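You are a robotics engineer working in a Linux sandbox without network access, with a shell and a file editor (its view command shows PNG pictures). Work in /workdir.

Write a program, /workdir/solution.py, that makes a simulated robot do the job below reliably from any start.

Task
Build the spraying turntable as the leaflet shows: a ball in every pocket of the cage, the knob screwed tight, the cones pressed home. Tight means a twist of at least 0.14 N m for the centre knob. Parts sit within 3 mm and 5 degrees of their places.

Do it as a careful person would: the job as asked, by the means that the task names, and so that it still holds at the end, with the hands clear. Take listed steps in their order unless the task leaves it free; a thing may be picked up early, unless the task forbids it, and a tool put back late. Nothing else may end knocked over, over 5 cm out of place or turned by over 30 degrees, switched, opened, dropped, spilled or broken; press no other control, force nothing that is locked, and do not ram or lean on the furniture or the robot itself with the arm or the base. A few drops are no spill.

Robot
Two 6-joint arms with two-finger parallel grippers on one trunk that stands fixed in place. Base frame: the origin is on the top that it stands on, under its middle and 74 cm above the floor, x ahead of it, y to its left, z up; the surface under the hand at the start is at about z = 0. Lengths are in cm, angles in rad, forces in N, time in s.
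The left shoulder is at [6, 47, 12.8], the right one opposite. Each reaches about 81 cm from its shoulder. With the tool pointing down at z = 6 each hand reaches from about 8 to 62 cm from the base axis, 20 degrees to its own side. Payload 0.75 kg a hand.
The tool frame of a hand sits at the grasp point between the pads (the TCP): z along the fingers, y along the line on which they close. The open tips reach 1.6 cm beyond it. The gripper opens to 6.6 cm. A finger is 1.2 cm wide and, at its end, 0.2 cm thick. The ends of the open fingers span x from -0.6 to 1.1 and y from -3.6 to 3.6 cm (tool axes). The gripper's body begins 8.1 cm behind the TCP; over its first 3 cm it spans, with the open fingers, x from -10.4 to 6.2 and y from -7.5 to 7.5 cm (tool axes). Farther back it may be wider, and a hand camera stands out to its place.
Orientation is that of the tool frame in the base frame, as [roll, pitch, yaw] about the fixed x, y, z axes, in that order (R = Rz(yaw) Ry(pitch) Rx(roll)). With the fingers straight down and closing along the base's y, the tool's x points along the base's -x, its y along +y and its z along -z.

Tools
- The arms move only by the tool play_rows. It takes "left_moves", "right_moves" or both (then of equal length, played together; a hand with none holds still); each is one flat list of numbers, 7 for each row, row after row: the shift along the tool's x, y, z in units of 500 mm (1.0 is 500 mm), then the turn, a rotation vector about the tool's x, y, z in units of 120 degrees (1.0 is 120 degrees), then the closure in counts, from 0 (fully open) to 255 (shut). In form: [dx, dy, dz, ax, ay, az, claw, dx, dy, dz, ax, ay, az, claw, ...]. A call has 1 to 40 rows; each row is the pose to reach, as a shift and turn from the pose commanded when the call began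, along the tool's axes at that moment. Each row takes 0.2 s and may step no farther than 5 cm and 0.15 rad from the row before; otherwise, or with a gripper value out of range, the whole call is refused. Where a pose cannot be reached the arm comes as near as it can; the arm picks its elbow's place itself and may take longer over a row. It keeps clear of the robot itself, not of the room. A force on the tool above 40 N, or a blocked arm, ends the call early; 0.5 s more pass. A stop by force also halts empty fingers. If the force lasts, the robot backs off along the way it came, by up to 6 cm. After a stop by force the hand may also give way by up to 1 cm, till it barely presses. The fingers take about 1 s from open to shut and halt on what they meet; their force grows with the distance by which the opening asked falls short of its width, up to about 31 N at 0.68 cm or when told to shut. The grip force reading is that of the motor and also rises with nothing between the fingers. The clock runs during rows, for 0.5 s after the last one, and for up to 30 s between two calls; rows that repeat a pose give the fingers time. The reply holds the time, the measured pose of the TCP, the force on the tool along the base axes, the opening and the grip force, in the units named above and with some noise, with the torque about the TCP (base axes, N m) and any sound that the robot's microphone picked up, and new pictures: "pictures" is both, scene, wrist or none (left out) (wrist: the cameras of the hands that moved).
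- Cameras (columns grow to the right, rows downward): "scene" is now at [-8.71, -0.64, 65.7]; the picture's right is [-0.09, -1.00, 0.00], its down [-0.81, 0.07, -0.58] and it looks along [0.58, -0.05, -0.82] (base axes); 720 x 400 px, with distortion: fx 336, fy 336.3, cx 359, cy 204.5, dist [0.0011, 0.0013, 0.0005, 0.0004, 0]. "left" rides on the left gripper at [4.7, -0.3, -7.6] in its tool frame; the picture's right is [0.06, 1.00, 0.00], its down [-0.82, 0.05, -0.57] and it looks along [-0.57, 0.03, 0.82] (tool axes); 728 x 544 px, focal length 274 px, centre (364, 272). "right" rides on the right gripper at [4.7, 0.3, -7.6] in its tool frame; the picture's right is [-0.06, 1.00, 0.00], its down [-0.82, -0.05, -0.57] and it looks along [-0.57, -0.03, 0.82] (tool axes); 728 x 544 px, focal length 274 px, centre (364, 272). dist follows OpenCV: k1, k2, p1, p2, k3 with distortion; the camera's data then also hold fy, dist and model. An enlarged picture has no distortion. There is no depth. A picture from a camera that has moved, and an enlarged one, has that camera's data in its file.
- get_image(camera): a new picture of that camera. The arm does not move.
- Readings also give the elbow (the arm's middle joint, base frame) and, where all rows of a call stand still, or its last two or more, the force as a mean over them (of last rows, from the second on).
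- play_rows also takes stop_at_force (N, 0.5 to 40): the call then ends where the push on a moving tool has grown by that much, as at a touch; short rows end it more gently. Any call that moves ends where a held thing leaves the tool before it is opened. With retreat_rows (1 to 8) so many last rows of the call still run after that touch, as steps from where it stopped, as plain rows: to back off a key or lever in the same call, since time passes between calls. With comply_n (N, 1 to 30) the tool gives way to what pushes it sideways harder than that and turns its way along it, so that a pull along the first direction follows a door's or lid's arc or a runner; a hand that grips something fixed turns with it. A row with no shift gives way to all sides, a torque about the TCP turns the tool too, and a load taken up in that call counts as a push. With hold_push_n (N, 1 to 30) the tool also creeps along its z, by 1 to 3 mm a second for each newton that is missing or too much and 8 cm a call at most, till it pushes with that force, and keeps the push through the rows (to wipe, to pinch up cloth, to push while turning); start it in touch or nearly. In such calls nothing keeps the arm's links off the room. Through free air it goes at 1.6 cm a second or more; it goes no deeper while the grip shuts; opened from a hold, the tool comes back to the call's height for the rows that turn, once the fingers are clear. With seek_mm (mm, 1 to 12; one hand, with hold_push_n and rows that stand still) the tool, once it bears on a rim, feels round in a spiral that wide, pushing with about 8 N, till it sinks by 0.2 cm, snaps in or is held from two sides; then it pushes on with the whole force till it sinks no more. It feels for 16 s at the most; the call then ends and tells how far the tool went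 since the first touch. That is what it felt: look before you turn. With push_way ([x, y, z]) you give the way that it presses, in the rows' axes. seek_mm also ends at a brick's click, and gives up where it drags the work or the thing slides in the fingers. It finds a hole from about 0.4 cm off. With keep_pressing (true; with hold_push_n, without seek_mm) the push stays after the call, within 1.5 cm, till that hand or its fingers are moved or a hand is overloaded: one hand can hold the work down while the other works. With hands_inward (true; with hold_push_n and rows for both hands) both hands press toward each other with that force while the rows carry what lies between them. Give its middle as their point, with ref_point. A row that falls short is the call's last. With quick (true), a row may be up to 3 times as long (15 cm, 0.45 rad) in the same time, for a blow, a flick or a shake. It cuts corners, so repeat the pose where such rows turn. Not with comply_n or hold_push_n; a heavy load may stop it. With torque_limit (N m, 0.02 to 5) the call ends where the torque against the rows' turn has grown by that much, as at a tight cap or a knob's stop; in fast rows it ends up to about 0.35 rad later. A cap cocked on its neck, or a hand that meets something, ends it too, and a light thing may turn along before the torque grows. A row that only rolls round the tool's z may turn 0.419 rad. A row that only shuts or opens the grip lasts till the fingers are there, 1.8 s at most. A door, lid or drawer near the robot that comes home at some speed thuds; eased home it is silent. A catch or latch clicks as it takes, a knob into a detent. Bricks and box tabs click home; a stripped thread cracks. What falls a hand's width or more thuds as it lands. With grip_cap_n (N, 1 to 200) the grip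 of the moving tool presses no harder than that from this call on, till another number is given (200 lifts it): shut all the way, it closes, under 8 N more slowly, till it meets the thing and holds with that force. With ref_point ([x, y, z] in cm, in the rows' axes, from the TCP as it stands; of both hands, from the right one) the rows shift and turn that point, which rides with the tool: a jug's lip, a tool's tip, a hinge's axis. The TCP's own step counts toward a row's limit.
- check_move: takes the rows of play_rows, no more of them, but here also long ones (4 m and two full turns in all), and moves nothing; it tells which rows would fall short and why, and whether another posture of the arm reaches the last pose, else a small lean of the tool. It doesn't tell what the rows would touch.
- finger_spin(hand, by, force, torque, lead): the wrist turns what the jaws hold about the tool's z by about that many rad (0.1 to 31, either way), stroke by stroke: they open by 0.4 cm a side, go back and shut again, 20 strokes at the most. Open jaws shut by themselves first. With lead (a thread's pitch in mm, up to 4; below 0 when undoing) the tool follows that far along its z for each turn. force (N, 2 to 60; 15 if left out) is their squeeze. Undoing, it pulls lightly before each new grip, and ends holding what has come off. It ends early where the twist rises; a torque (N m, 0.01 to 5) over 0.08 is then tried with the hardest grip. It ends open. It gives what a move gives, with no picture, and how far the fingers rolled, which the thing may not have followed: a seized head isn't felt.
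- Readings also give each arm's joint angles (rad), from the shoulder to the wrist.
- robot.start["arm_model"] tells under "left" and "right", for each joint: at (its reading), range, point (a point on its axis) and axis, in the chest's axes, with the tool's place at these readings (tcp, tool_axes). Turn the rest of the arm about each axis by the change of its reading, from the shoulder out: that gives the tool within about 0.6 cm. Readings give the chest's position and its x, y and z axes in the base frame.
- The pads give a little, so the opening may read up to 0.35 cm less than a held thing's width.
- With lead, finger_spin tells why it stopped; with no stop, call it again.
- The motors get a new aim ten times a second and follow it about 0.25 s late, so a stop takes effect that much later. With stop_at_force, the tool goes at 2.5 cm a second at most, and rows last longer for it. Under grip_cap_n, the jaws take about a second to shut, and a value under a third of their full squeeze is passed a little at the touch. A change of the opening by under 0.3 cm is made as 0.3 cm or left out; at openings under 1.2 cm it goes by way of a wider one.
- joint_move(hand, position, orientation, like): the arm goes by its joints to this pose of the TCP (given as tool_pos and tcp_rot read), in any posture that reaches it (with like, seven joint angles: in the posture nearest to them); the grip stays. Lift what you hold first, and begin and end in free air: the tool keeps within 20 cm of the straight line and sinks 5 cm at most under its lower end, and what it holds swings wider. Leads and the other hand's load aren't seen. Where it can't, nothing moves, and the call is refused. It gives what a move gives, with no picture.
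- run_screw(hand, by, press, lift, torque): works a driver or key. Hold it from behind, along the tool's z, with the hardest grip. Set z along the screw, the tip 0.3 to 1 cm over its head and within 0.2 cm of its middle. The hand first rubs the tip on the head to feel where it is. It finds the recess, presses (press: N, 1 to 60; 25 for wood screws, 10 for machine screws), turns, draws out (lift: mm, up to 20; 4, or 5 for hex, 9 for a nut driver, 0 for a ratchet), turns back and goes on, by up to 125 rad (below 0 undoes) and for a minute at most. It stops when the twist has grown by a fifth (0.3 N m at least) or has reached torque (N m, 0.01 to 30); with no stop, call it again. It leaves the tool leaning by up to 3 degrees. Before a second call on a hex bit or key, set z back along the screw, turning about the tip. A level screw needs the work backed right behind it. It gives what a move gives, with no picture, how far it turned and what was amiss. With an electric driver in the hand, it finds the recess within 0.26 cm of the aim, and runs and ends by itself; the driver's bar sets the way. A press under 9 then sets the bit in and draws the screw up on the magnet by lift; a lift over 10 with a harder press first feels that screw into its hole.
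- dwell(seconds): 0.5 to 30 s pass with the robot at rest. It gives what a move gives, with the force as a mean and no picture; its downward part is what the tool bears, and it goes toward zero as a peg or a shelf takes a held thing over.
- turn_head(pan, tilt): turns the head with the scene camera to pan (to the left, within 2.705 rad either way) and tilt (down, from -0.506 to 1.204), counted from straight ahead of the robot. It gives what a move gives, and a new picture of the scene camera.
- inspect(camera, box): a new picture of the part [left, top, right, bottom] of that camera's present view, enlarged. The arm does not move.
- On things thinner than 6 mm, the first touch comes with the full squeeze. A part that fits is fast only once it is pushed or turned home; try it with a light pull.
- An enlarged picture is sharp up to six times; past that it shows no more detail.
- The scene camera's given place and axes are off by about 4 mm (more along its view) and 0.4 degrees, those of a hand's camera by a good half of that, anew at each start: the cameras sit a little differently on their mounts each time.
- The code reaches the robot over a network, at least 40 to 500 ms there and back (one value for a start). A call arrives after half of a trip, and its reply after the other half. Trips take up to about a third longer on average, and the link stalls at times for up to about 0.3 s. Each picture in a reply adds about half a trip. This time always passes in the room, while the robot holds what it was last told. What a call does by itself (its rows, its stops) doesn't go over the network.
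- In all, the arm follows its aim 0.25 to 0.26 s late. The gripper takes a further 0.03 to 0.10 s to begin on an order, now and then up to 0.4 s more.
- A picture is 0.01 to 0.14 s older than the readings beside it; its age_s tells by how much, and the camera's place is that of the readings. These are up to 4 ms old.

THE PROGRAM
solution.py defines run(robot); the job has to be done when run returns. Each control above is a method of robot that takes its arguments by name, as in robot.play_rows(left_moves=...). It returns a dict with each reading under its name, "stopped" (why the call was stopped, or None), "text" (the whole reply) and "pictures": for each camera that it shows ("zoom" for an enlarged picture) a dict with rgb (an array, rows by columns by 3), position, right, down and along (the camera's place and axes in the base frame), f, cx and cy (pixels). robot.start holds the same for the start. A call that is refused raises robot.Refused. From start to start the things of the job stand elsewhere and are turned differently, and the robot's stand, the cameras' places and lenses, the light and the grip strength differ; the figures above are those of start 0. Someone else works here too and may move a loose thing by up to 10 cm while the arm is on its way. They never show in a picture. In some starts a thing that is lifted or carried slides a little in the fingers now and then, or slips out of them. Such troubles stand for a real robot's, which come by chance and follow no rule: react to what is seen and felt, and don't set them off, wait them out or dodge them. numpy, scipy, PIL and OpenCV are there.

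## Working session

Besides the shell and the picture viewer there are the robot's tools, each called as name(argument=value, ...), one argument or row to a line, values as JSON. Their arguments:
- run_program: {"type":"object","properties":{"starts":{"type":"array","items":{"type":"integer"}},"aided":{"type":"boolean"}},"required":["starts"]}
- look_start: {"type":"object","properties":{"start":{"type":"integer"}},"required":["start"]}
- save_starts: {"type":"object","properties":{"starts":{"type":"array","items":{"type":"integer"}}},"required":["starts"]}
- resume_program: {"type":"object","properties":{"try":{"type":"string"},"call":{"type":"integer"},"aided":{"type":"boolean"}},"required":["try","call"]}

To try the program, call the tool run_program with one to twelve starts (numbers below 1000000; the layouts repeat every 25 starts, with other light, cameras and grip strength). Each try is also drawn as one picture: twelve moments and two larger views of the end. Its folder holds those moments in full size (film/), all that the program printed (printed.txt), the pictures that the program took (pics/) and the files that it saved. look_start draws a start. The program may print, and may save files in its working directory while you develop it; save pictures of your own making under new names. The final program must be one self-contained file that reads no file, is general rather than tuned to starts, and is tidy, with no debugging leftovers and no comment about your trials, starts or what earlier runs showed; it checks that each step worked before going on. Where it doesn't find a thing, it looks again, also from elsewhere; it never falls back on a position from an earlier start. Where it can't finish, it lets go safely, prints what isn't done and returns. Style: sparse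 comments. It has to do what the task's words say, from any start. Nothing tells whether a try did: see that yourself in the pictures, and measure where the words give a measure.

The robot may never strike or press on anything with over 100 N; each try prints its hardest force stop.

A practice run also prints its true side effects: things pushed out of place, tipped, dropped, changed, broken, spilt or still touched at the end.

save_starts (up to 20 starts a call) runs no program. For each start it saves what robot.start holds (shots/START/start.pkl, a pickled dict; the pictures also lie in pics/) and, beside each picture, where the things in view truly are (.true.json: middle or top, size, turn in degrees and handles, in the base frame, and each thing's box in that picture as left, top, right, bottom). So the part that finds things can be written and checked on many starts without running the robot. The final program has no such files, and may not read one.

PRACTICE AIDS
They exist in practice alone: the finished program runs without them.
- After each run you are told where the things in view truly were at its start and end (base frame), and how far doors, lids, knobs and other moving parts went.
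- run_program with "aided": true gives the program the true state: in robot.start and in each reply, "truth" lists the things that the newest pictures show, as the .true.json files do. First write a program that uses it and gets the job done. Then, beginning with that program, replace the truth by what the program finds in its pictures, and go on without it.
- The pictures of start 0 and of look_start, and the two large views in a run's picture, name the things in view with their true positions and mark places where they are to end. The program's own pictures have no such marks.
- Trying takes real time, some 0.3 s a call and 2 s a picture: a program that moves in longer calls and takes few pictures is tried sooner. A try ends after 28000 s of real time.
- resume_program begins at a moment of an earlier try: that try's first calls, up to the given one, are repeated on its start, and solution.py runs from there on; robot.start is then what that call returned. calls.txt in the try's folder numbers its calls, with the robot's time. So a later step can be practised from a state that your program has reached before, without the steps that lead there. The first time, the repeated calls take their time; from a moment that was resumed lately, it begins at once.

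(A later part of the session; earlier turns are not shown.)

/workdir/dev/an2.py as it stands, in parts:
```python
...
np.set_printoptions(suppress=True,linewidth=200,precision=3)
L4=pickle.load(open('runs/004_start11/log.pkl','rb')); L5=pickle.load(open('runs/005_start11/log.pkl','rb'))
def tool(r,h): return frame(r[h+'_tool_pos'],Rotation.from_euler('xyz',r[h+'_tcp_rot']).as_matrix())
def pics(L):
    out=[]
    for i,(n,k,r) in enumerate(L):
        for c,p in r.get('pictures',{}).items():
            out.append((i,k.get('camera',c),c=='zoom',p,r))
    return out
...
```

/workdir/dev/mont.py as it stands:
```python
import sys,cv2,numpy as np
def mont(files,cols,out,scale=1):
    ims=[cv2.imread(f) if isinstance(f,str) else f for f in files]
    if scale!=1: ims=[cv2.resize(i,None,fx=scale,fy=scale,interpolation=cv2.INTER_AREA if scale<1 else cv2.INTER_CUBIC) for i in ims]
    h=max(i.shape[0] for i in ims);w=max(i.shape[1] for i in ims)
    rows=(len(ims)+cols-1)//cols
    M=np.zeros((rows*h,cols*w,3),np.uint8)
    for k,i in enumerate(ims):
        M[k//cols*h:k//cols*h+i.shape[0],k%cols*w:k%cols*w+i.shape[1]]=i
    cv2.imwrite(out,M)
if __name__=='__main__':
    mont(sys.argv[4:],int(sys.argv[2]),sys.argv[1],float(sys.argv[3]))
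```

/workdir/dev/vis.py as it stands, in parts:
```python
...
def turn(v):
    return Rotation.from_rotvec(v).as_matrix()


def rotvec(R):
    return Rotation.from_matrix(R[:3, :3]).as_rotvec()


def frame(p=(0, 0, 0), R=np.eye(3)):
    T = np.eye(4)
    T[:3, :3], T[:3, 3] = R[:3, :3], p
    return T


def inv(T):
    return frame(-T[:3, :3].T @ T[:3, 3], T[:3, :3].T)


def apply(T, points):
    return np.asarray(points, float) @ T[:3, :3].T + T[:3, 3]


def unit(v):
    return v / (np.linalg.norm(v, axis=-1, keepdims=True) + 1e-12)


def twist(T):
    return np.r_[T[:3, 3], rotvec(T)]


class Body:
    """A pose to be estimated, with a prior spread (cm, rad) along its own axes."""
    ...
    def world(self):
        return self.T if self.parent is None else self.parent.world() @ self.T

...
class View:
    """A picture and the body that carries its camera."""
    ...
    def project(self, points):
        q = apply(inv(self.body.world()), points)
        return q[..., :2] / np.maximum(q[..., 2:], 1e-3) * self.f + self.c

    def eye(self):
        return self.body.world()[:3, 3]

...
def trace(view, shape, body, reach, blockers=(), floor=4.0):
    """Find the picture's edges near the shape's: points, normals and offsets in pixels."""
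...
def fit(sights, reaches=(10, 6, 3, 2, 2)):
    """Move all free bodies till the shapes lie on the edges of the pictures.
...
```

View /workdir/dev/m1.png

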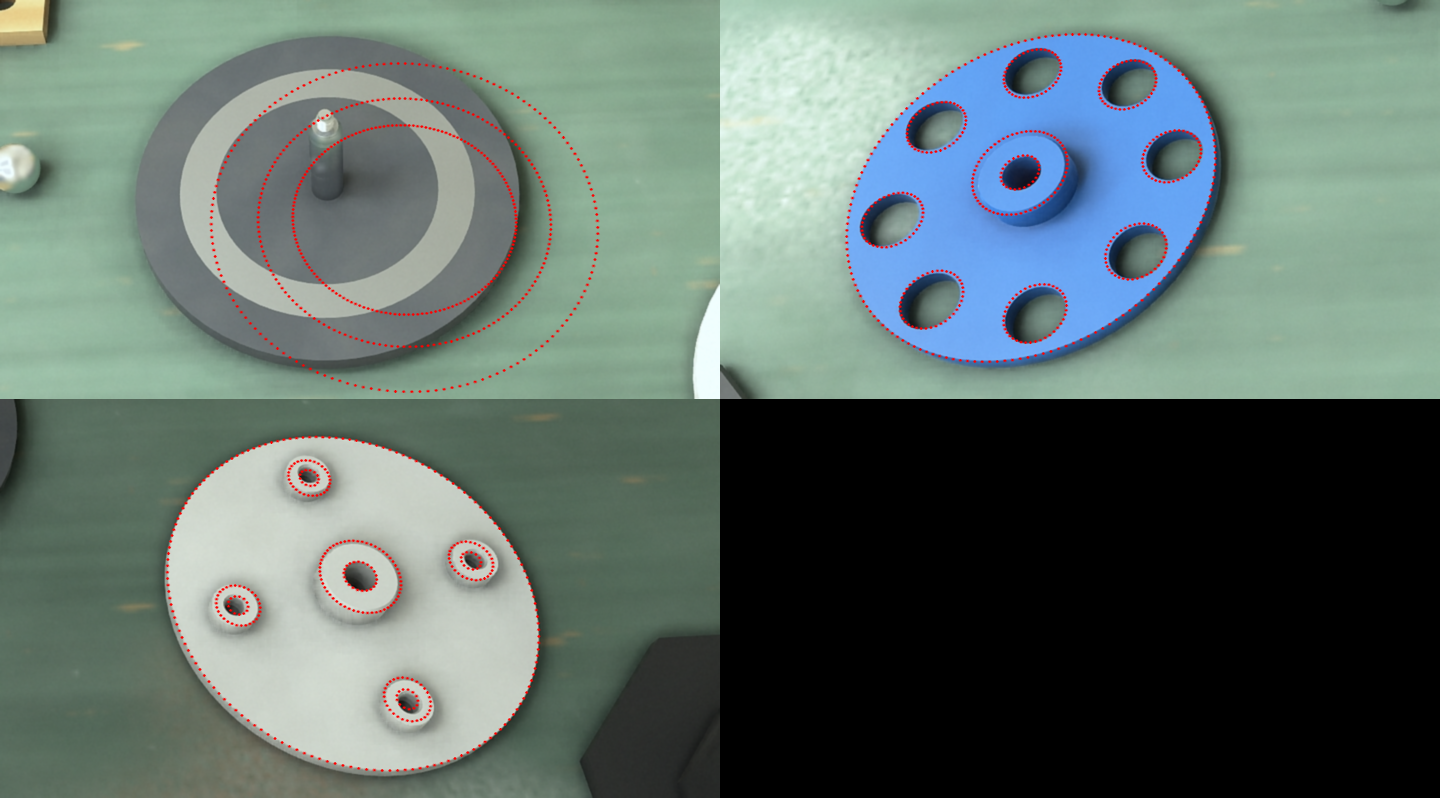

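```bash
cd /workdir && cat > dev/an3.py <<'E'
from an2 import *
P4=pics(L4); P5=pics(L5)
# a first estimate of the constant turn in the tool frame
def handview(p,r,h,err=np.eye(4),spread=(1,1,1,.1,.1,.1)):
    T=tool(r,h); H=Body(T@err,spread); v=View(p); v.body.T=inv(T)@v.body.T; v.body.parent=H
    return v,H,T
def search(p,r,h,sh,b,errs):
    best=None
    for e in errs:
        v,H,T=handview(p,r,h,e); q=fit([(v,sh,b)],(20,14,9,5,3,2))[0]
        if best is None or q[0]>best[0][0]: best=q,v,H,T
    return best
def tune(make,t,sights,b,steps=(.04,.02,.01)):
    t=np.array(t,float)
    for it in range(6):
        # gauss-newton on shape parameters, poses eliminated
        A=np.zeros((len(t),len(t))); g=np.zeros(len(t))
        for v,H in sights:
            sh=make(t); fit([(v,sh,b)],(3,2))
            P,uv,n,off,_=trace(v,sh,b,2.5)
            # associate with rims
            def res(x):
                s2=make(t+x[6:]); out=np.zeros(len(P)); Q=P.copy()
                for (x0,y0,z0,r0,_),(x1,y1,z1,r1,_) in zip(sh.rims,s2.rims):
                    m=(abs(np.hypot(P[:,0]-x0,P[:,1]-y0)-r0)<1e-6)&(abs(P[:,2]-z0)<1e-6)
                    Q[m]=(P[m]-[x0,y0,z0])*r1/r0+[x1,y1,z1]
                return ((uv-v.project(apply(b.world()@frame(x[:3],turn(x[3:6])),Q)))*n).sum(1)
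            e=res(np.zeros(6+len(t))); J=np.array([(res(np.eye(6+len(t))[k]*1e-4)-e)/1e-4 for k in range(6+len(t))]).T
            w=1/(1+(e/.6)**2)**2; HH=J.T@(J*w[:,None])+np.eye(J.shape[1])*1e-3; gg=-J.T@(w*e)
            S=HH[6:,:6]@np.linalg.inv(HH[:6,:6]); A+=HH[6:,6:]-S@HH[:6,6:]; g+=gg[6:]-S@gg[:6]
        t+=np.linalg.solve(A+np.eye(len(t))*20,g)
    print(make.__name__,t,np.sqrt(np.diag(np.linalg.inv(A+np.eye(len(t))))))
    return t
if __name__=='__main__':
    errs=[frame(R=turn(np.radians([a,c,0]))) for a in (-4,0,4) for c in (-4,0,4)]
    for make,t,pos,yaw,hand,sel in ((base,(1,5.5,7.3),(32,-1,0),0,'right',lambda p:abs(p[0]-31)<3 and abs(p[1]+2)<6),(platter,(.8,6.8,1.9,1.2,.5,2.0,.85),(19.8,-27.3,0),8,'right',lambda p:abs(p[0]-21)<6 and abs(p[1]+27)<4),(cage,(.8,6.4,1.35,2.0,.85),(23.7,30.4,0),147,'left',lambda p:abs(p[0]-24)<4 and abs(p[1]-29)<4)):
        b=Body(frame(pos,turn(Z*np.radians(yaw)))); S=[]; info=[]
        for tag,P in (('4',P4),('5',P5)):
            for i,c,z,p,r in P:
                if c==hand and not z and i>0 and sel(r[hand+'_tool_pos']):
                    q,v,H,T=search(p,r,hand,make(t),b,errs); info.append((tag,i,r,v,H,T))
                    if q[1]>.3: S.append((v,H))
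        t=tune(make,t,S,b)
        for tag,i,r,v,H,T in info:
            q=fit([(v,make(t),b)],(3,2))[0]
            print(tag,i,r[hand+'_tool_pos'],'q',np.round(r[hand+'_joint angles'],2)[[4,5,6]],'%d %.2f'%q,'dp',(H.T[:3,3]-T[:3,3]).round(2),'world',np.degrees(rotvec(H.T@inv(T))).round(1),'tool',np.degrees(rotvec(inv(T)@H.T)).round(1))
E
cd dev && sed -i "s#open('runs/#open('/workdir/runs/#g" an2.py && python3 an3.py
```

```text
base [1.    5.496 7.308] [0.979 0.001 0.002]
4 7 [31.79, -5.32, 17.1] q [-0.    1.61  1.01] 336 0.96 dp [ 0.27  0.43 -0.6 ] world [-0.1 -2.2 -0.5] tool [ 0.1 -2.1  0.5]
4 8 [31.91, -1.32, 12.1] q [-0.    1.57  0.06] 385 0.95 dp [ 0.14  0.6  -0.61] world [-0.1 -2.   0.1] tool [ 1.7 -1.  -0. ]
4 9 [31.93, -1.24, 12.04] q [-0.    1.57 -0.94] 387 0.95 dp [ 0.01  0.65 -0.61] world [-0.3 -1.9 -0.1] tool [1.6 1.  0.1]
4 10 [31.99, -1.16, 12.22] q [0.   1.57 1.35] 382 0.96 dp [ 0.22  0.45 -0.6 ] world [-0.1 -2.   0.1] tool [-0.5 -2.  -0.1]
4 11 [28.95, -7.15, 11.72] q [-0.03  0.83  0.08] 354 0.89 dp [ 0.09  0.74 -0.4 ] world [ 0.3 -1.2 -0.3] tool [ 0.9 -0.9 -0. ]
4 12 [30.05, -3.24, 15.27] q [0.02 2.12 0.07] 358 0.92 dp [ 0.05  0.45 -0.75] world [-0.3 -2.5  0.5] tool [ 2.3 -1.2  0.3]
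4 13 [30.01, -2.94, 18.15] q [0.01 1.72 0.57] 358 0.98 dp [ 0.23  0.44 -0.63] world [ 0.  -2.1  0.2] tool [ 1.  -1.9 -0.1]
5 13 [29.85, -6.19, 12.51] q [-0.03  0.72  0.06] 371 0.99 dp [ 0.19  0.68 -0.35] world [ 0.4 -1.1  2.1] tool [-0.3 -0.9 -2.2]
5 15 [29.22, -6.19, 8.83] q [-0.48  0.13  0.53] 377 0.99 dp [-0.1   0.79 -0.22] world [ 0.7 -0.2  4.4] tool [-3.3 -0.7 -3. ]
5 17 [30.14, -5.87, 14.47] q [-0.02  0.9   0.05] 352 1.00 dp [ 0.06  0.72 -0.41] world [ 0.3 -1.4 -0.8] tool [ 1.2 -1.   0.4]
5 27 [31.94, -2.82, 4.99] q [0.01 2.14 0.04] 373 0.78 dp [-0.03  0.48 -0.82] world [-0.7 -2.5 -1.7] tool [ 1.6 -0.8  2.6]
5 28 [31.88, -2.83, 5.07] q [ 0.02  2.13 -0.75] 390 0.81 dp [-0.11  0.54 -0.77] world [-0.7 -2.5 -1. ] tool [1.9 0.7 2. ]
5 29 [31.85, -3.12, 4.5] q [ 0.02  2.09 -1.54] 322 0.84 dp [-0.15  0.51 -0.73] world [-0.8 -2.6  0.2] tool [0.8 2.5 1. ]
5 30 [31.79, -2.91, 4.44] q [ 0.02  2.1  -2.35] 223 0.77 dp [-0.14  0.38 -0.7 ] world [-0.7 -2.7  2.6] tool [-2.   3.  -1.2]
5 31 [31.74, -2.85, 4.82] q [ 0.02  2.11 -2.85] 225 0.81 dp [-0.14  0.33 -0.68] world [-0.7 -2.7  1.3] tool [-2.6  1.6 -0. ]
5 32 [31.68, -2.77, 5.12] q [ 0.02  2.12 -1.56] 318 0.84 dp [-0.16  0.48 -0.72] world [-0.7 -2.6  1.9] tool [ 0.7  3.1 -0.6]
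5 33 [31.52, -2.95, 3.74] q [0.02 2.1  0.04] 362 0.75 dp [ 0.09  0.49 -0.82] world [-0.6 -2.6  1.9] tool [ 3.1 -0.9 -0.6]
5 34 [31.66, -2.63, 5.12] q [0.02 2.16 0.85] 360 0.84 dp [ 0.03  0.42 -0.77] world [-0.6 -2.6 -1.3] tool [ 0.5 -1.9  2.2]
5 35 [31.58, -2.8, 4.58] q [0.02 2.12 1.64] 255 0.81 dp [ 0.05  0.3  -0.71] world [-0.6 -2.7  0.1] tool [-1.  -2.3  1. ]
5 36 [31.69, -2.77, 5.18] q [0.02 2.12 2.44] 229 0.81 dp [-0.05  0.25 -0.69] world [-0.6 -2.7  0.1] tool [-2.4 -0.9  1. ]
5 37 [31.61, -2.84, 4.24] q [0.02 2.1  2.94] 221 0.80 dp [-0.08  0.25 -0.66] world [-0.6 -2.7  1.5] tool [-3.1  0.2 -0.2]
5 38 [31.75, -2.79, 4.86] q [0.02 2.13 1.65] 254 0.81 dp [ 0.09  0.3  -0.72] world [-0.5 -2.6  1.5] tool [-1.1 -2.8 -0.2]
platter [0.867 6.809 1.964 1.183 0.553 1.926 0.82 ] [0.033 0.01  0.022 0.003 0.005 0.006 0.006]
4 14 [21.8, -27.85, 15.66] q [0.   1.34 0.38] 263 0.97 dp [ 0.46  0.3  -0.15] world [-0.3 -1.8 -1.1] tool [ 1.1 -1.4  1.1]
4 15 [21.65, -28.06, 9.94] q [0.   1.12 0.38] 269 0.90 dp [ 0.41  0.4  -0.15] world [-0.3 -1.6 -0.7] tool [ 1.  -1.3  0.7]
4 16 [21.78, -28.26, 11.23] q [0.   1.18 1.86] 247 0.86 dp [ 0.36  0.15 -0.16] world [-0.3 -1.8 -0.7] tool [-1.3 -1.2  0.7]
4 17 [25.65, -28.26, 11.62] q [ 0.    1.18 -1.24] 282 0.79 dp [ 0.2   0.37 -0.17] world [-0.7 -1.7 -1. ] tool [1.2 1.4 1. ]
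5 19 [20.41, -26.3, 16.75] q [-0.    1.45 -0.04] 298 0.97 dp [ 0.45  0.46 -0.2 ] world [-0.2 -1.9 -1.1] tool [ 1.6 -0.9  1.3]
5 21 [18.91, -28.11, 10.42] q [-0.    1.22 -0.03] 319 0.89 dp [ 0.4   0.48 -0.19] world [-0.2 -1.8 -0.7] tool [ 1.5 -0.8  0.9]
5 23 [19.43, -26.87, 9.62] q [ 0.    0.94 -0.02] 266 0.87 dp [ 0.34  0.56 -0.07] world [ 0.1 -1.4 -0.6] tool [ 1.2 -0.8  0.4]
5 25 [21.8, -23.02, 19.82] q [-0.    1.85 -0.01] 289 0.95 dp [ 0.36  0.37 -0.32] world [-0.6 -2.4 -1.2] tool [ 1.6 -0.8  2. ]
cage [0.953 6.41  1.269 1.913 0.811] [0.012 0.003 0.002 0.004 0.006]
4 26 [21.81, 28.29, 15.62] q [0.   1.34 0.37] 340 0.92 dp [ 0.19 -0.3   0.44] world [ 0.7 -3.5 -0.4] tool [-2.3 -2.8  0.4]
4 27 [21.92, 28.17, 9.98] q [0.   1.12 0.37] 378 0.90 dp [ 0.18 -0.31  0.43] world [ 0.5 -3.2 -1. ] tool [-2.  -2.6  0.9]
4 28 [21.8, 28.25, 11.28] q [0.   1.18 1.86] 374 0.88 dp [-0.16 -0.58  0.39] world [ 0.4 -3.1 -0.8] tool [ 2.3 -2.1  0.8]
4 29 [25.72, 28.13, 11.64] q [ 0.    1.18 -1.23] 331 0.88 dp [ 0.51 -0.51  0.46] world [ 0.4 -3.4 -0.8] tool [-2.9  1.7  0.8]
5 55 [24.01, 30.21, 13.4] q [0.   1.26 0.15] 362 0.96 dp [ 0.29 -0.14  0.48] world [ 0.9 -3.3 -0.6] tool [-2.6 -2.3  0.6]
5 57 [24.23, 30.29, 6.64] q [0.   0.99 0.14] 415 0.89 dp [ 0.2  -0.24  0.44] world [ 0.7 -3.1 -1.2] tool [-2.4 -2.2  1.2]
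5 59 [24.88, 28.26, 6.56] q [ 0.06  0.3  -0.07] 342 0.92 dp [-0.33 -0.42  0.65] world [-0.  -2.7 -1.4] tool [-0.8 -1.9  2.2]
5 61 [25.04, 28.05, 16.66] q [-0.    1.37 -0.01] 273 0.91 dp [ 0.33 -0.26  0.48] world [ 0.9 -3.5 -0.3] tool [-3.1 -1.8  0.3]
```

```bash
cd /workdir/dev && python3 - <<'E'
from an2 import *
for i in list(range(11,28)):
    n,k,r=L5[i]
    if n=='inspect': continue
    extra={a:b for a,b in r.items() if a not in L5[0][2] }
    print(i,n,k['cmd']['right'][0],r['right_tool_pos'],r['right_joint angles'],r['stopped'],extra, [l for l in r['text'].split('\n') if ':' not in l or l.split(':')[0] not in r])
print(L5[12][2]['text'], L5[12][2].keys())
E
```

```text
11 play_rows [46. -8. 14.] [45.72, -8.14, 11.53] [0.749, 0.562, 0.0, 1.147, 0.077, 1.189, -0.265] None {"right joints allow a turn about the tool's z of": [3.316, -2.793]} []
13 play_rows [30. -6. 14.] [29.85, -6.19, 12.51] [1.051, 0.154, 0.0, 1.801, -0.033, 0.721, 0.065] None {"right joints allow a turn about the tool's z of": [2.967, -3.142]} []
15 play_rows [29.  -6.   8.5] [29.22, -6.19, 8.83] [1.077, 0.122, 0.0, 2.128, -0.478, 0.126, 0.531] None {'right hand out of reach, approached as far as the arm can': "row 3 (row 3: the arm can't take that pose from this posture; short by 1.3 cm and 0.087 rad)", "right joints allow a turn about the tool's z of": [2.618, -3.665]} []
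17 play_rows [30. -6. 14.] [30.14, -5.87, 14.47] [1.047, 0.182, 0.0, 1.67, -0.021, 0.901, 0.054] None {"right joints allow a turn about the tool's z of": [2.967, -2.967]} []
19 play_rows [ 20. -27.  14.] [20.41, -26.3, 16.75] [0.965, -0.26, 0.0, 2.056, -0.003, 1.449, -0.037] None {"right joints allow a turn about the tool's z of": [2.967, -2.967]} []
21 play_rows [ 19. -28.   7.] [18.91, -28.11, 10.42] [0.974, -0.265, 0.0, 2.285, -0.003, 1.223, -0.028] None {"right joints allow a turn about the tool's z of": [2.967, -2.967]} []
23 play_rows [ 20. -25.   7.] [19.43, -26.87, 9.62] [0.983, -0.389, 0.0, 2.426, 0.002, 0.939, -0.017] stopped in row 5 (right hand): the arm was blocked (upper arm on something outside); the commanded pose is now the measured one {"right joints allow a turn about the tool's z of": [2.967, -2.967], 'the right upper arm leant on something, up to 42 N': '', 'hardest press of base, trunk or arm so far': '39 N', 'stops so far': 1, 'stopped in row 5 (right hand)': 'the arm was blocked (upper arm on something outside); the commanded pose is now the measured one'} ['the right upper arm leant on something, up to 42 N']
25 play_rows [ 20. -25.  18.] [21.8, -23.02, 19.82] [0.99, 0.045, 0.0, 1.676, -0.003, 1.847, -0.009] None {"right joints allow a turn about the tool's z of": [2.967, -2.967], 'hardest press of base, trunk or arm so far': '39 N', 'stops so far': 1} []
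27 play_rows [32. -1. 14.] [31.94, -2.82, 4.99] [1.035, 1.164, 0.0, 0.278, 0.014, 2.136, 0.04] None {'right hand out of reach, approached as far as the arm can': 'row 7 (row 7: joint 2, 5 at its end (1 is at the shoulder); short by 0.6 cm and 0.0 rad)', "right joints allow a turn about the tool's z of": [2.967, -2.967], 'hardest press of base, trunk or arm so far': '39 N', 'stops so far': 1} []
3.30 times; it has an f, cx and cy of its own dict_keys(['stopped', 'text', '3.30 times; it has an f, cx and cy of its own', 'pictures'])
```

```bash
cd /workdir/dev && cat > kin.py <<'E'
from vis import *

def turns(axis, angle):
    return turn(np.multiply.outer(angle, axis))

class Chain:
    """Six-joint arm with a spherical wrist, measured off the robot's own arm model."""

    def __init__(self, start, hand):
        model = start['arm_model'][hand]
        used = [0, 1, 3, 4, 5, 6]
        axes = np.array(start['chest axes']).T
        at, self.limits = np.array(model['at'])[used], np.array(model['range'])[used]
        point = np.array(model['point'])[used] @ axes.T + start['chest position']
        axis = unit(np.array(model['axis'])[used] @ axes.T)
        tcp = axes @ model['tcp'] + start['chest position']
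        self.shoulder, self.side = point[1], np.sign(axis[0, 2])
        upper, fore = point[2] - point[1], point[4] - point[2]
        self.upper, self.fore, self.hand = np.linalg.norm(upper), np.linalg.norm(fore), np.linalg.norm(tcp - point[4])
        self.lean = np.arctan2(upper @ np.cross(axis[1], Z), upper[2]) - at[1]
        self.bend = np.arctan2(fore @ np.cross(axis[1], Z), fore[2]) - at[1] - at[2]
        self.flip = np.sign(axis[[3, 5]] * 1.0 @ np.c_[fore, tcp - point[4]]).diagonal()

    def links(self, q):
        """Tool pose, joint axes and points on them, for one posture or many."""
        q = np.asarray(q, float)
        R1 = turns(Z, self.side * q[..., 0])
        R2 = R1 @ turns(Y, q[..., 1] + self.lean)
        R3 = R1 @ turns(Y, q[..., 1] + q[..., 2] + self.bend)
        R4 = R3 @ turns(Z, self.flip[0] * q[..., 3])
        R5 = R4 @ turns(Y, q[..., 4])
        elbow = self.shoulder + self.upper * R2[..., 2]
        wrist = elbow + self.fore * R3[..., 2]
        T = np.zeros(q.shape[:-1] + (4, 4))
        T[..., :3, :3] = R5 @ turns(Z, self.flip[1] * q[..., 5])
        T[..., :3, 3], T[..., 3, 3] = wrist + self.hand * R5[..., 2], 1
        axes = np.stack([self.side * R1[..., 2], R1[..., 1], R1[..., 1], self.flip[0] * R3[..., 2], R4[..., 1], self.flip[1] * R5[..., 2]], -2)
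        shoulder = np.broadcast_to(self.shoulder, elbow.shape)
        return T, axes, np.stack([shoulder, shoulder, elbow, wrist, wrist, wrist], -2)

    def forward(self, q):
        return self.links(q)[0]

    def jacobian(self, q):
        T, axes, points = self.links(q)
        return np.r_[np.cross(axes, T[:3, 3] - points).T, axes.T]

    def inverse(self, T):
        """Elbow-up, wrist-bent-down posture for one pose or many; NaN out of reach."""
        R = T[..., :3, :3]
        w = T[..., :3, 3] - self.hand * R[..., 2] - self.shoulder
        heading, d = np.arctan2(w[..., 1], w[..., 0]), np.linalg.norm(w, axis=-1)
        cos = (d ** 2 - self.upper ** 2 - self.fore ** 2) / (2 * self.upper * self.fore)
        knee = np.arccos(np.clip(cos, -1, 1))
        rise = np.arccos(w[..., 2] / d) - np.arctan2(self.fore * np.sin(knee), self.upper + self.fore * np.cos(knee))
        M = np.swapaxes(turns(Z, heading) @ turns(Y, rise + knee), -1, -2) @ R
        q = np.stack([self.side * heading, rise - self.lean, knee + self.lean - self.bend,
                      self.flip[0] * np.arctan2(M[..., 1, 2], M[..., 0, 2]), np.arccos(np.clip(M[..., 2, 2], -1, 1)),
                      self.flip[1] * np.arctan2(M[..., 2, 1], -M[..., 2, 0])], -1)
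        return np.where((abs(cos) < 1)[..., None], q, np.nan)
E
python3 - <<'E'
from an2 import *
from kin import *
st=L4[0][2]
for h in ('left','right'):
    c=Chain(st,h); print(vars(c))
    E=[];D=[]
    for n,k,r in L4+L5:
        if h+'_tool_pos' not in r: continue
        q=np.array(r[h+'_joint angles'])[[0,1,3,4,5,6]]; T=tool(r,h)
        E.append(twist(inv(T)@c.forward(q))); D.append(c.inverse(T)-q)
    print(np.abs(E).max(0),np.mean(E,0),np.abs(D).max(0),np.mean(D,0))
for s in (0,2,12,21):
    st=pickle.load(open(f'../shots/{s}/start.pkl','rb')); c=Chain(st,'right'); print(c.shoulder,c.upper,c.fore,c.hand,c.lean,c.bend, st['chest axes'])
# joint-level tracking in the small-step test
h='left'; c=Chain(L5[0][2],h)
for n,k,r in L5[-84:-56]:
    qc=c.inverse(frame(*k['cmd'][h])); q=c.inverse(tool(r,h)); J=c.jacobian(q); J[:3]/=100
    print((qc*1000).round(0),((qc-q)*1000).round(1),(J.T@np.r_[r[h+'_ft_force'],r[h+'_moment']]).round(2))
E
```

```text
{'limits': array([[-3.054,  3.054],
       [-1.815,  1.222],
       [ 0.035,  3.107],
       [-3.054,  3.054],
       [-1.833,  2.199],
       [-3.054,  3.054]]), 'shoulder': array([ 6.  , 46.99, 12.79]), 'side': np.float64(-1.0), 'upper': np.float64(30.5933669281431), 'fore': np.float64(29.99177387218035), 'hand': np.float64(19.971767573252), 'lean': np.float64(0.19598613170140342), 'bend': np.float64(0.00011097530711312587), 'flip': array([-1., -1.])}
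[0.065 0.078 0.117 0.002 0.003 0.002] [ 0.006 -0.007 -0.001  0.     0.001  0.001] [0.002 0.004 0.01  0.002 0.006 0.003] [-0.    -0.001  0.001 -0.    -0.001  0.001]
{'limits': array([[-3.054,  3.054],
       [-1.815,  1.222],
       [ 0.035,  3.107],
       [-3.054,  3.054],
       [-1.833,  2.199],
       [-3.054,  3.054]]), 'shoulder': array([  6.  , -47.01,  12.79]), 'side': np.float64(1.0), 'upper': np.float64(30.58872014321619), 'fore': np.float64(30.00097498415677), 'hand': np.float64(19.971835168556748), 'lean': np.float64(0.1959534811149976), 'bend': np.float64(-7.73435701570957e-05), 'flip': array([1., 1.])}
[0.078 0.07  0.091 0.002 0.003 0.003] [ 0.012  0.008  0.007 -0.     0.001 -0.001] [nan nan nan nan nan nan] [nan nan nan nan nan nan]
[  5.999 -46.998  12.8  ] 30.58648624160938 29.995783686673033 19.983015288471357 0.19599261209675417 -0.0003698092737771663 [[1.0, 0.0004, 0.0], [-0.0004, 1.0, 0.0], [0.0, 0.0, 1.0]]
[  5.999 -46.978  12.81 ] 30.587307949653624 30.002605599839757 19.971905267454485 0.19579020392371194 6.985463241448997e-05 [[1.0, 0.0004, 0.0], [-0.0004, 1.0, 0.0], [0.0, 0.0, 1.0]]
[  6.009 -46.998  12.81 ] 30.583039619107314 30.008060863494663 19.972183155928445 0.19593986693469978 1.7714185222061918e-05 [[1.0, 0.0004, 0.0], [-0.0004, 1.0, 0.0], [0.0, 0.0, 1.0]]
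[  6.01 -47.01  12.8 ] 30.590317095447055 29.99162716492721 19.972428495303216 0.19599321803437975 4.2148721526080735e-05 [[1.0, 0.0, 0.0], [0.0, 1.0, 0.0], [0.0, 0.0, 1.0]]
[1055.  650.  891.   -0. 1601.   55.] [  0.1 -19.1  -0.3  -0.8  -3.5  -6.3] [-0.02  0.87  2.37  0.04  1.77 -0.  ]
[1053.  652.  886.   -0. 1603.   53.] [ -1.3 -16.5  -4.2  -0.9  -1.2  -6.7] [-0.28  1.21  3.17 -0.05  2.34  0.01]
[1051.  655.  882.   -0. 1605.   51.] [ -2.5 -16.5  -5.9  -1.   -1.5  -8. ] [-0.14  1.4   3.11  0.02  2.28  0.04]
[1050.  658.  877.   -0. 1607.   50.] [ -1.9 -16.2  -4.8  -0.8  -1.   -7.3] [0.26 1.46 3.36 0.14 2.43 0.03]
[1048.  660.  873.   -0. 1609.   48.] [ -1.8 -16.8  -5.3  -0.8   0.1  -7.2] [0.09 1.62 3.5  0.12 2.48 0.04]
[1046.  663.  868.   -0. 1611.   46.] [ -0.6 -15.2  -7.2  -0.7   0.4  -6. ] [0.43 0.96 3.08 0.21 2.46 0.02]
[1045.  665.  863.   -0. 1613.   45.] [ -2.1 -12.8 -11.1  -0.7   1.9  -7.5] [ 0.44  1.11  3.06  0.22  2.35 -0.02]
[1043.  668.  859.   -0. 1615.   43.] [ -3.6 -11.6 -11.8  -0.7   1.5  -9. ] [ 0.35  1.45  3.36  0.15  2.45 -0.  ]
[1045.  665.  863.   -0. 1613.   45.] [ -1.9 -14.3  -7.1  -0.7  -0.6  -7.4] [-0.24  0.85  2.52 -0.05  1.96 -0.02]
[1046.  663.  868.   -0. 1611.   46.] [ -0.3 -16.9  -2.8  -0.7  -2.3  -5.7] [ 0.62 -0.11  0.56  0.31  0.58 -0.02]
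[1048.  660.  873.   -0. 1609.   48.] [  1.5 -21.1   4.4  -0.8  -7.2  -4. ] [ 0.24 -1.19 -1.46  0.14 -0.77 -0.03]
[1050.  658.  877.   -0. 1607.   50.] [  3.  -22.1   1.7  -1.1  -7.5  -2.4] [ 0.   -1.11 -1.63  0.05 -0.88 -0.01]
[1051.  655.  882.   -0. 1605.   51.] [  3.9 -24.4   4.4  -1.1  -8.9   0.4] [ 0.1  -1.59 -2.05  0.05 -1.02 -0.06]
[1053.  652.  886.   -0. 1603.   53.] [  4.7 -26.5   0.   -2.3  -6.4   1.2] [-0.38 -1.64 -2.94 -0.14 -1.91 -0.04]
[1055.  650.  891.   -0. 1601.   55.] [  3.4 -30.2   3.1  -0.3  -8.    0. ] [ 0.04 -1.22 -2.66  0.04 -1.86 -0.01]
[1056.  647.  895.   -0. 1599.   56.] [  2.6 -33.2   6.4  -0.5 -10.2  -0.8] [-0.39 -0.93 -2.51 -0.08 -1.86 -0.04]
[1058.  645.  900.   -0. 1597.   58.] [  4.1 -34.1   8.   -0.4  -8.9   0.8] [-0.04 -0.83 -2.19  0.04 -1.59 -0.  ]
[1060.  642.  904.   -0. 1595.   60.] [  5.6 -35.2   3.5  -0.8  -8.3   0.2] [-0.02 -1.31 -3.46  0.06 -2.58 -0.01]
[1061.  640.  908.   -0. 1593.   61.] [  4.3 -39.3   8.3  -1.  -11.   -1. ] [-0.04 -0.64 -2.48  0.03 -1.97  0.01]
[1063.  638.  913.   -0. 1591.   63.] [  4.4 -40.2   5.8  -1.2  -9.6  -0.9] [ 0.11 -1.12 -3.55  0.06 -2.77 -0.01]
[1065.  635.  917.   -0. 1590.   65.] [  4.6 -43.8  12.1  -1.3 -12.3  -0.8] [-0.2  -0.88 -3.54 -0.06 -2.97 -0.03]
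[1066.  633.  921.   -0. 1588.   66.] [  4.6 -43.5  11.7  -1.2 -10.1  -0.8] [-0.18 -0.68 -3.41 -0.03 -2.95 -0.  ]
[1065.  635.  917.   -0. 1590.   65.] [  2.9 -41.    2.7  -1.5  -7.7  -2.5] [-0.43 -0.36 -2.73 -0.16 -2.35 -0.03]
[1063.  638.  913.   -0. 1591.   63.] [  1.2 -38.6  -1.2  -1.5  -6.2  -4.2] [-0.37 -0.65 -2.97 -0.08 -2.44  0.01]
[1061.  640.  908.   -0. 1593.   61.] [ -0.5 -35.2  -5.7  -1.4  -3.1  -5.9] [ 0.23  1.69  1.37  0.1   0.34 -0.03]
[1060.  642.  904.   -0. 1595.   60.] [  0.  -33.   -1.5  -0.9  -3.5  -6.4] [0.13 1.59 1.89 0.1  0.85 0.04]
[1058.  645.  900.   -0. 1597.   58.] [ -1.6 -30.5  -5.2  -0.9  -2.3  -8. ] [-0.3   1.    0.6  -0.08 -0.06 -0.  ]
[1056.  647.  895.   -0. 1599.   56.] [ -2.6 -28.5  -9.   -0.9  -0.5  -8.9] [-0.09  1.74  1.4  -0.04  0.34  0.03]
```

```bash
cd /workdir && cat > solution.py <<'E'
import sys; sys.path.insert(0,'/workdir/dev')
from kin import *
import pickle
DOWN=np.diag([-1.,1,-1])
def run(robot):
    log=[('start',{},robot.start)]; rng=np.random.default_rng(1)
    def call(n,meta={},**k):
        r=getattr(robot,n)(**k); log.append((n,dict(k,**meta),r))
        if r.get('stopped') or 'out of reach' in r['text']: print(n,r['text'][-300:])
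        return r
    ch={h:Chain(robot.start,h) for h in ('left','right')}; qc={}
    def jm(h,T):
        qc[h]=ch[h].inverse(T)
        call('joint_move',dict(qc=qc[h]),hand=h,position=T[:3,3].tolist(),orientation=Rotation.from_matrix(T[:3,:3]).as_euler('xyz').tolist())
    def go(h,q,hold=0,**k):
        T0=ch[h].forward(qc[h])
        for n in range(1,41):
            Ts=ch[h].forward(np.linspace(qc[h],q,n+1))
            d=np.array([twist(inv(a)@b) for a,b in zip(Ts,Ts[1:])])
            if np.linalg.norm(d[:,:3],axis=1).max()<4 and np.linalg.norm(d[:,3:],axis=1).max()<.14: break
        rows=[]
        for T in list(Ts[1:])+[Ts[-1]]*hold:
            t=twist(inv(T0)@T); rows+=[*(t[:3]/50),*(t[3:]/np.radians(120)),0]
        qc[h]=q
        return call('play_rows',dict(qc=q,hand=h),**{h+'_moves':[float(x) for x in rows]},**k)
    try:
        jm('right',frame([36,-47,32],DOWN)); jm('left',frame([36,47,32],DOWN))
        call('turn_head',pan=0,tilt=.95); pic=call('get_image',camera='scene')['pictures']['scene']; v=View(pic)
        tr={t['name']:t for t in log[-1][2]['truth']}
        base=np.array(tr['turntable base']['centre']) if 'turntable base' in tr else np.array([32,-1,0])
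        base[2]=0
        for P in (base,tr['ball cage']['centre'],tr['turntable platter']['centre']):
            u=v.project(np.array(P)); w=v.f*.25
            call('inspect',camera='scene',box=[int(u[0]-w),int(u[1]-w*.55),int(u[0]+w),int(u[1]+w*.55)])
        for y in (30,-5,-40):
            u=v.project(np.array([42,y,0])); w=v.f*.42
            call('inspect',camera='scene',box=[int(max(0,u[0]-w)),int(u[1]-w*.55),int(min(719,u[0]+w)),int(u[1]+w*.55)])
        for h,other in (('right',tr['turntable platter']['centre']),('left',tr['ball cage']['centre'])):
            c=ch[h]; n=0; go(h,c.inverse(frame([32,c.shoulder[1]*.3,22],DOWN)))
            while n<36:
                aim=base if n%3 else np.array(other); yaw=rng.uniform(-3.1,3.1); tilt=rng.uniform(0,.95)*(n%4>0); az=rng.uniform(-3.1,3.1)
                R=turn(tilt*np.array([np.cos(az),np.sin(az),0]))@turn(Z*yaw)@DOWN
                T=frame(aim+rng.normal(0,2,3)-R[:,2]*rng.uniform(8,18)+Z*6,R); q=c.inverse(T)
                if not np.isfinite(q).all() or q[1]<-.15 or q[2]<.35 or not .4<q[4]<2 or abs(q[3])>1.7 or abs(q[5])>2.8 or abs(q-qc[h]).max()>3.3: continue
                Ts=c.forward(np.linspace(qc[h],q,20))
                pts=np.array([apply(t,[[0,0,2],[-11,0,-10],[6,0,-8],[0,8,-8],[0,-8,-8],[0,0,-20]]) for t in Ts])
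                if pts[...,2].min()<11 or pts[...,0].max()>50 or pts[...,0].min()<8: continue
                go(h,q,hold=1,pictures='wrist'); n+=1
                if n%3==0:
                    for k in range(6):
                        go(h,qc[h]+rng.normal(0,1,6)*[.008,.025,.02,.02,.02,.02],pictures='wrist' if k>3 else 'none')
            go(h,c.inverse(frame([32,c.shoulder[1]*.4,25],DOWN))); go(h,c.inverse(frame([36,c.shoulder[1],32],DOWN)))
    finally:
        pickle.dump(log,open('log.pkl','wb'))
E
```

```text
(no output)
```

run_program(
  starts=[3,7],
  aided=true,
)

```text
start 3: the simulator could not run this start; take another

start 7: the simulator could not run this start; take another
```

```bash
ls /workdir/runs; df -h /workdir | tail -1; du -sh /workdir/runs
```

```text
003_start11
004_start11
005_start11
006_start3
006_start7
/dev/vda        252G  1.7G   80G   3% /
234M	/workdir/runs
```

```bash
cd /workdir; for d in runs/006_start3 runs/006_start7; do echo $d; ls -la --time-style=full-iso $d; ls -la --time-style=full-iso $d/pics | tail -4; ls $d/pics | wc -l; cat $d/printed.txt | tail; cat $d/calls.txt | tail -3; done; ps aux --sort=-%cpu | head -5
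```

```text
runs/006_start3
total 20
drwxr-xr-x 4 agent agent 4096 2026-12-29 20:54:13.292053622 +0000 .
drwxr-xr-x 7 agent agent 4096 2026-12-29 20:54:12.988053608 +0000 ..
drwxr-xr-x 2 agent agent 4096 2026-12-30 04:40:53.273392197 +0000 .link
drwxr-xr-x 2 agent agent 4096 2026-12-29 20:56:10.718857351 +0000 pics
-rw-r--r-- 1 agent agent    0 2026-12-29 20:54:13.265447502 +0000 printed.txt
-rw-r--r-- 1 agent agent 3386 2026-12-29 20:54:12.996827302 +0000 solution.py
-rw-r--r-- 1 agent agent    195 1970-01-01 00:00:00.000000000 +0000 111_right.json
-rw-r--r-- 1 agent agent 477175 1970-01-01 00:00:00.000000000 +0000 111_right.png
-rw-r--r-- 1 agent agent    193 1970-01-01 00:00:00.000000000 +0000 112_right.json
-rw-r--r-- 1 agent agent 473214 1970-01-01 00:00:00.000000000 +0000 112_right.png
112
runs/006_start7
total 28
drwxr-xr-x 4 agent agent  4096 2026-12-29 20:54:12.492053584 +0000 .
drwxr-xr-x 7 agent agent  4096 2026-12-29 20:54:12.988053608 +0000 ..
drwxr-xr-x 2 agent agent 12288 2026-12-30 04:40:52.473392159 +0000 .link
drwxr-xr-x 2 agent agent  4096 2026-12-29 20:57:26.265271024 +0000 pics
-rw-r--r-- 1 agent agent     0 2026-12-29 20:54:12.462798546 +0000 printed.txt
-rw-r--r-- 1 agent agent  3386 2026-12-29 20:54:12.195570218 +0000 solution.py
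-rw-r--r-- 1 agent agent    198 1970-01-01 00:00:00.000000000 +0000 168_left.json
-rw-r--r-- 1 agent agent 531271 1970-01-01 00:00:00.000000000 +0000 168_left.png
-rw-r--r-- 1 agent agent    198 1970-01-01 00:00:00.000000000 +0000 169_left.json
-rw-r--r-- 1 agent agent 528730 1970-01-01 00:00:00.000000000 +0000 169_left.png
162
USER       PID %CPU %MEM    VSZ   RSS TTY      STAT START   TIME COMMAND
root         1  0.1  0.3  64672 12740 ?        S<Ll Dec29   1:02 /process_api --firecracker-init --addr 0.0.0.0:2024 --max-ws-buffer-size 32768 --block-local-connections --log-vsock-port 5002 --control-vsock-port 5001 --listen-vsock-port 2024 --tcp-readiness-only --auth-required
root      1410  0.0  0.0      0     0 ?        I    04:40   0:00 [kworker/1:1-events]
root        11  0.0  0.0      0     0 ?        I    Dec29   0:01 [kworker/0:1-events]cat: runs/006_start3/calls.txt: No such file or directory
cat: runs/006_start7/calls.txt: No such file or directory
```

```bash
cd /workdir && cat > dev/guard.py <<'E'
import os, sys, threading, time, traceback, pickle
class Guard:
    """Development wrapper: logs the calls and kills the try if it hangs."""
    def __init__(s, robot, total=2400, idle=120):
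        s.robot, s.start, s.Refused = robot, robot.start, robot.Refused
        s.t0 = s.last = time.time(); s.busy = False; s.log = [('start', {}, robot.start)]
        main = threading.current_thread().ident
        def watch():
            while True:
                time.sleep(2)
                now = time.time()
                if now - s.t0 > total or (not s.busy and now - s.last > idle):
                    print('WATCHDOG', ''.join(traceback.format_stack(sys._current_frames()[main])[-6:]), flush=True)
                    s.save(); os._exit(3)
        threading.Thread(target=watch, daemon=True).start()
    def save(s):
        pickle.dump(s.log, open('log.pkl', 'wb'))
    def __getattr__(s, name):
        def call(**k):
            s.busy = True
            try: r = getattr(s.robot, name)(**k)
            finally: s.busy = False; s.last = time.time()
            s.log.append((name, k, r)); return r
        return call
E
python3 - <<'E'
s=open('/workdir/solution.py').read()
s=s.replace("def run(robot):\n","from guard import Guard\ndef run(robot):\n    robot=Guard(robot,total=700,idle=40)\n")
s=s.replace("            while n<36:\n","            for attempt in range(6000):\n                if n>=36: break\n")
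s=s.replace("for t in Ts])\n                if pts[...,2].min()<11 or pts[...,0].max()>50 or pts[...,0].min()<8: continue","for t in Ts])\n                if pts[...,2].min()<min(11.5,pts[0,:,2].min()-.01) or pts[...,0].max()>max(50,pts[0,:,0].max()+.01) or pts[...,0].min()<min(8,pts[0,:,0].min()-.01): continue\n                if pts[-1,:,2].min()<11.5 or pts[-1,:,0].max()>50 or pts[-1,:,0].min()<8: continue")
open('/workdir/solution.py','w').write(s)
E
sed -n 36,52p solution.py; rm -rf runs/006_*
```

```text
            call('inspect',camera='scene',box=[int(u[0]-w),int(u[1]-w*.55),int(u[0]+w),int(u[1]+w*.55)])
        for y in (30,-5,-40):
            u=v.project(np.array([42,y,0])); w=v.f*.42
            call('inspect',camera='scene',box=[int(max(0,u[0]-w)),int(u[1]-w*.55),int(min(719,u[0]+w)),int(u[1]+w*.55)])
        for h,other in (('right',tr['turntable platter']['centre']),('left',tr['ball cage']['centre'])):
            c=ch[h]; n=0; go(h,c.inverse(frame([32,c.shoulder[1]*.3,22],DOWN)))
            for attempt in range(6000):
                if n>=36: break
                aim=base if n%3 else np.array(other); yaw=rng.uniform(-3.1,3.1); tilt=rng.uniform(0,.95)*(n%4>0); az=rng.uniform(-3.1,3.1)
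                R=turn(tilt*np.array([np.cos(az),np.sin(az),0]))@turn(Z*yaw)@DOWN
                T=frame(aim+rng.normal(0,2,3)-R[:,2]*rng.uniform(8,18)+Z*6,R); q=c.inverse(T)
                if not np.isfinite(q).all() or q[1]<-.15 or q[2]<.35 or not .4<q[4]<2 or abs(q[3])>1.7 or abs(q[5])>2.8 or abs(q-qc[h]).max()>3.3: continue
                Ts=c.forward(np.linspace(qc[h],q,20))
                pts=np.array([apply(t,[[0,0,2],[-11,0,-10],[6,0,-8],[0,8,-8],[0,-8,-8],[0,0,-20]]) for t in Ts])
                if pts[...,2].min()<min(11.5,pts[0,:,2].min()-.01) or pts[...,0].max()>max(50,pts[0,:,0].max()+.01) or pts[...,0].min()<min(8,pts[0,:,0].min()-.01): continue
                if pts[-1,:,2].min()<11.5 or pts[-1,:,0].max()>50 or pts[-1,:,0].min()<8: continue
                go(h,q,hold=1,pictures='wrist'); n+=1
```

run_program(
  starts=[3,7,11],
  aided=true,
)

```text
start 3: the program ran to its end; ended at 249 s after 160 calls; force stops 0; side effects: none; picture: runs/007_start3/film.png
truly, at the start (base frame, cm): ball cage middle [27.5, 22.7, 1.2], turned 68.0 degrees; turntable platter middle [22.8, -30.2, 1.4], turned -95.0 degrees; steel ball middle [47.1, 28.1, 2.2], turned 157.0 degrees; steel ball middle [53.9, 25.1, 1.3], turned -22.0 degrees; steel ball middle [33.1, 37.5, 1.3], turned 42.0 degrees; steel ball middle [45.4, 13.4, 2.5], turned -149.0 degrees; steel ball middle [43.4, 37.8, 1.3], turned -36.0 degrees; steel ball middle [50.9, 37.7, 1.3], turned 59.0 degrees; steel ball middle [63.0, 30.2, 1.3], turned 140.0 degrees; steel ball middle [49.1, 2.7, 1.3], turned 34.0 degrees; centre knob middle [46.1, -12.3, 0.9], turned -90.0 degrees; paint cone middle [41.6, -23.5, 1.3], turned -120.0 degrees; paint cone middle [40.0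, -31.5, 1.3], turned -145.0 degrees; paint cone middle [55.3, -26.2, 1.3], turned 72.0 degrees; paint cone middle [65.1, -32.2, 1.1], turned -91.0 degrees; turntable base middle [32.0, -1.0, 3.8], turned -90.0 degrees
truly, at the end (base frame, cm): ball cage middle [27.5, 22.7, 1.2], turned 68.0 degrees; turntable platter middle [22.8, -30.2, 1.4], turned -95.0 degrees; steel ball middle [47.1, 28.1, 2.2], turned 157.0 degrees; steel ball middle [53.9, 25.1, 1.3], turned -22.0 degrees; steel ball middle [33.1, 37.5, 1.3], turned 42.0 degrees; steel ball middle [45.4, 13.4, 2.5], turned -149.0 degrees; steel ball middle [43.4, 37.8, 1.3], turned -36.0 degrees; steel ball middle [50.9, 37.7, 1.3], turned 59.0 degrees; steel ball middle [63.0, 30.2, 1.3], turned 140.0 degrees; steel ball middle [49.1, 2.7, 1.3], turned 34.0 degrees; centre knob middle [46.1, -12.3, 0.9], turned -90.0 degrees; paint cone middle [41.6, -23.5, 1.3], turned -120.0 degrees; paint cone middle [40.0, -31.5, 1.3], turned -145.0 degrees; paint cone middle [55.3, -26.2, 1.3], turned 72.0 degrees; paint cone middle [65.1, -32.2, 1.1], turned -91.0 degrees; copper knob middle [44.0, 53.3, 2.2], turned 90.0 degrees

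start 7: the program ran to its end; ended at 437 s after 232 calls; force stops 0; side effects: none; picture: runs/007_start7/film.png
truly, at the start (base frame, cm): ball cage middle [17.3, 22.1, 1.2], turned 106.0 degrees; turntable platter middle [30.4, -30.6, 1.4], turned -127.0 degrees; steel ball middle [45.2, 29.9, 2.2], turned 90.0 degrees; steel ball middle [33.0, 40.2, 1.3], turned -51.0 degrees; steel ball middle [35.9, 12.6, 1.3], turned 113.0 degrees; steel ball middle [47.6, 3.0, 1.3], turned -73.0 degrees; steel ball middle [60.5, 34.0, 1.3], turned -121.0 degrees; steel ball middle [37.5, 32.7, 1.3], turned -82.0 degrees; steel ball middle [55.6, 29.0, 1.3], turned -80.0 degrees; steel ball middle [47.6, 9.0, 1.3], turned -155.0 degrees; centre knob middle [48.9, -3.3, 0.9], turned -83.0 degrees; paint cone middle [47.8, -11.2, 1.3], turned -171.0 degrees; paint cone middle [49.7, -22.3, 3.3], turned -94.0 degrees; paint cone middle [53.9, -43.7, 1.3], turned 94.0 degrees; turntable base middle [32.0, -1.0, 3.8], turned -90.0 degrees; ball board middle [47.5, 23.0, 0.6], turned -90.0 degrees
truly, at the end (base frame, cm): ball cage middle [17.3, 22.1, 1.2], turned 106.0 degrees; turntable platter middle [30.4, -30.6, 1.4], turned -127.0 degrees; steel ball middle [45.2, 29.9, 2.2], turned 90.0 degrees; steel ball middle [33.0, 40.2, 1.3], turned -51.0 degrees; steel ball middle [35.9, 12.6, 1.3], turned 113.0 degrees; steel ball middle [47.6, 3.0, 1.3], turned -73.0 degrees; steel ball middle [60.5, 34.0, 1.3], turned -121.0 degrees; steel ball middle [37.5, 32.7, 1.3], turned -82.0 degrees; steel ball middle [55.6, 29.0, 1.3], turned -80.0 degrees; steel ball middle [47.6, 9.0, 1.3], turned -155.0 degrees; centre knob middle [48.9, -3.3, 0.9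], turned -83.0 degrees; paint cone middle [47.8, -11.2, 1.3], turned -171.0 degrees; paint cone middle [49.7, -22.3, 3.3], turned -94.0 degrees; paint cone middle [62.8, -33.5, 1.3], turned 3.0 degrees; paint cone middle [53.9, -43.7, 1.3], turned 94.0 degrees; copper knob middle [44.0, 53.3, 2.2], turned 90.0 degrees

start 11: the program ran to its end; ended at 83 s after 52 calls; force stops 0; side effects: none; picture: runs/007_start11/film.png
truly, at the start (base frame, cm): ball cage middle [23.7, 30.4, 1.2], turned 147.0 degrees; turntable platter middle [19.8, -27.3, 1.4], turned -37.0 degrees; steel ball middle [39.6, 25.9, 1.3], turned 23.0 degrees; steel ball middle [51.7, 26.0, 2.5], turned -61.0 degrees; steel ball middle [57.4, 30.9, 1.3], turned 174.0 degrees; steel ball middle [34.1, 14.6, 1.3], turned 118.0 degrees; steel ball middle [43.7, 42.6, 1.3], turned -162.0 degrees; steel ball middle [44.9, 37.0, 1.3], turned 30.0 degrees; steel ball middle [44.4, 22.0, 2.5], turned 13.0 degrees; steel ball middle [38.7, 33.1, 1.3], turned 6.0 degrees; centre knob middle [49.7, 8.7, 0.9], turned -86.0 degrees; paint cone middle [47.7, -8.1, 1.3], turned 85.0 degrees; paint cone middle [55.8, -30.8, 1.3], turned -116.0 degrees; paint cone middle [47.7, -0.5, 1.3], turned 147.0 degrees; paint cone middle [38.2, -32.9, 1.1], turned 60.0 degrees; copper knob middle [44.0, 53.3, 2.2], turned 90.0 degrees
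truly, at the end (base frame, cm): ball cage middle [23.7, 30.4, 1.2], turned 147.0 degrees; turntable platter middle [19.8, -27.3, 1.4], turned -37.0 degrees; steel ball middle [39.6, 25.9, 1.3], turned 23.0 degrees; steel ball middle [51.7, 26.0, 2.5], turned -61.0 degrees; steel ball middle [57.4, 30.9, 1.3], turned 174.0 degrees; steel ball middle [34.1, 14.6, 1.3], turned 118.0 degrees; steel ball middle [43.7, 42.6, 1.3], turned -162.0 degrees; steel ball middle [44.9, 37.0, 1.3], turned 30.0 degrees; steel ball middle [44.4, 22.0, 2.5], turned 13.0 degrees; steel ball middle [38.7, 33.1, 1.3], turned 6.0 degrees; centre knob middle [49.7, 8.7, 0.9], turned -86.0 degrees; paint cone middle [47.7, -8.1, 1.3], turned 85.0 degrees; paint cone middle [55.8, -30.8, 1.3], turned -116.0 degrees; paint cone middle [47.7, -0.5, 1.3], turned 147.0 degrees; paint cone middle [38.2, -32.9, 1.1], turned 60.0 degrees; copper knob middle [44.0, 53.3, 2.2], turned 90.0 degrees
```

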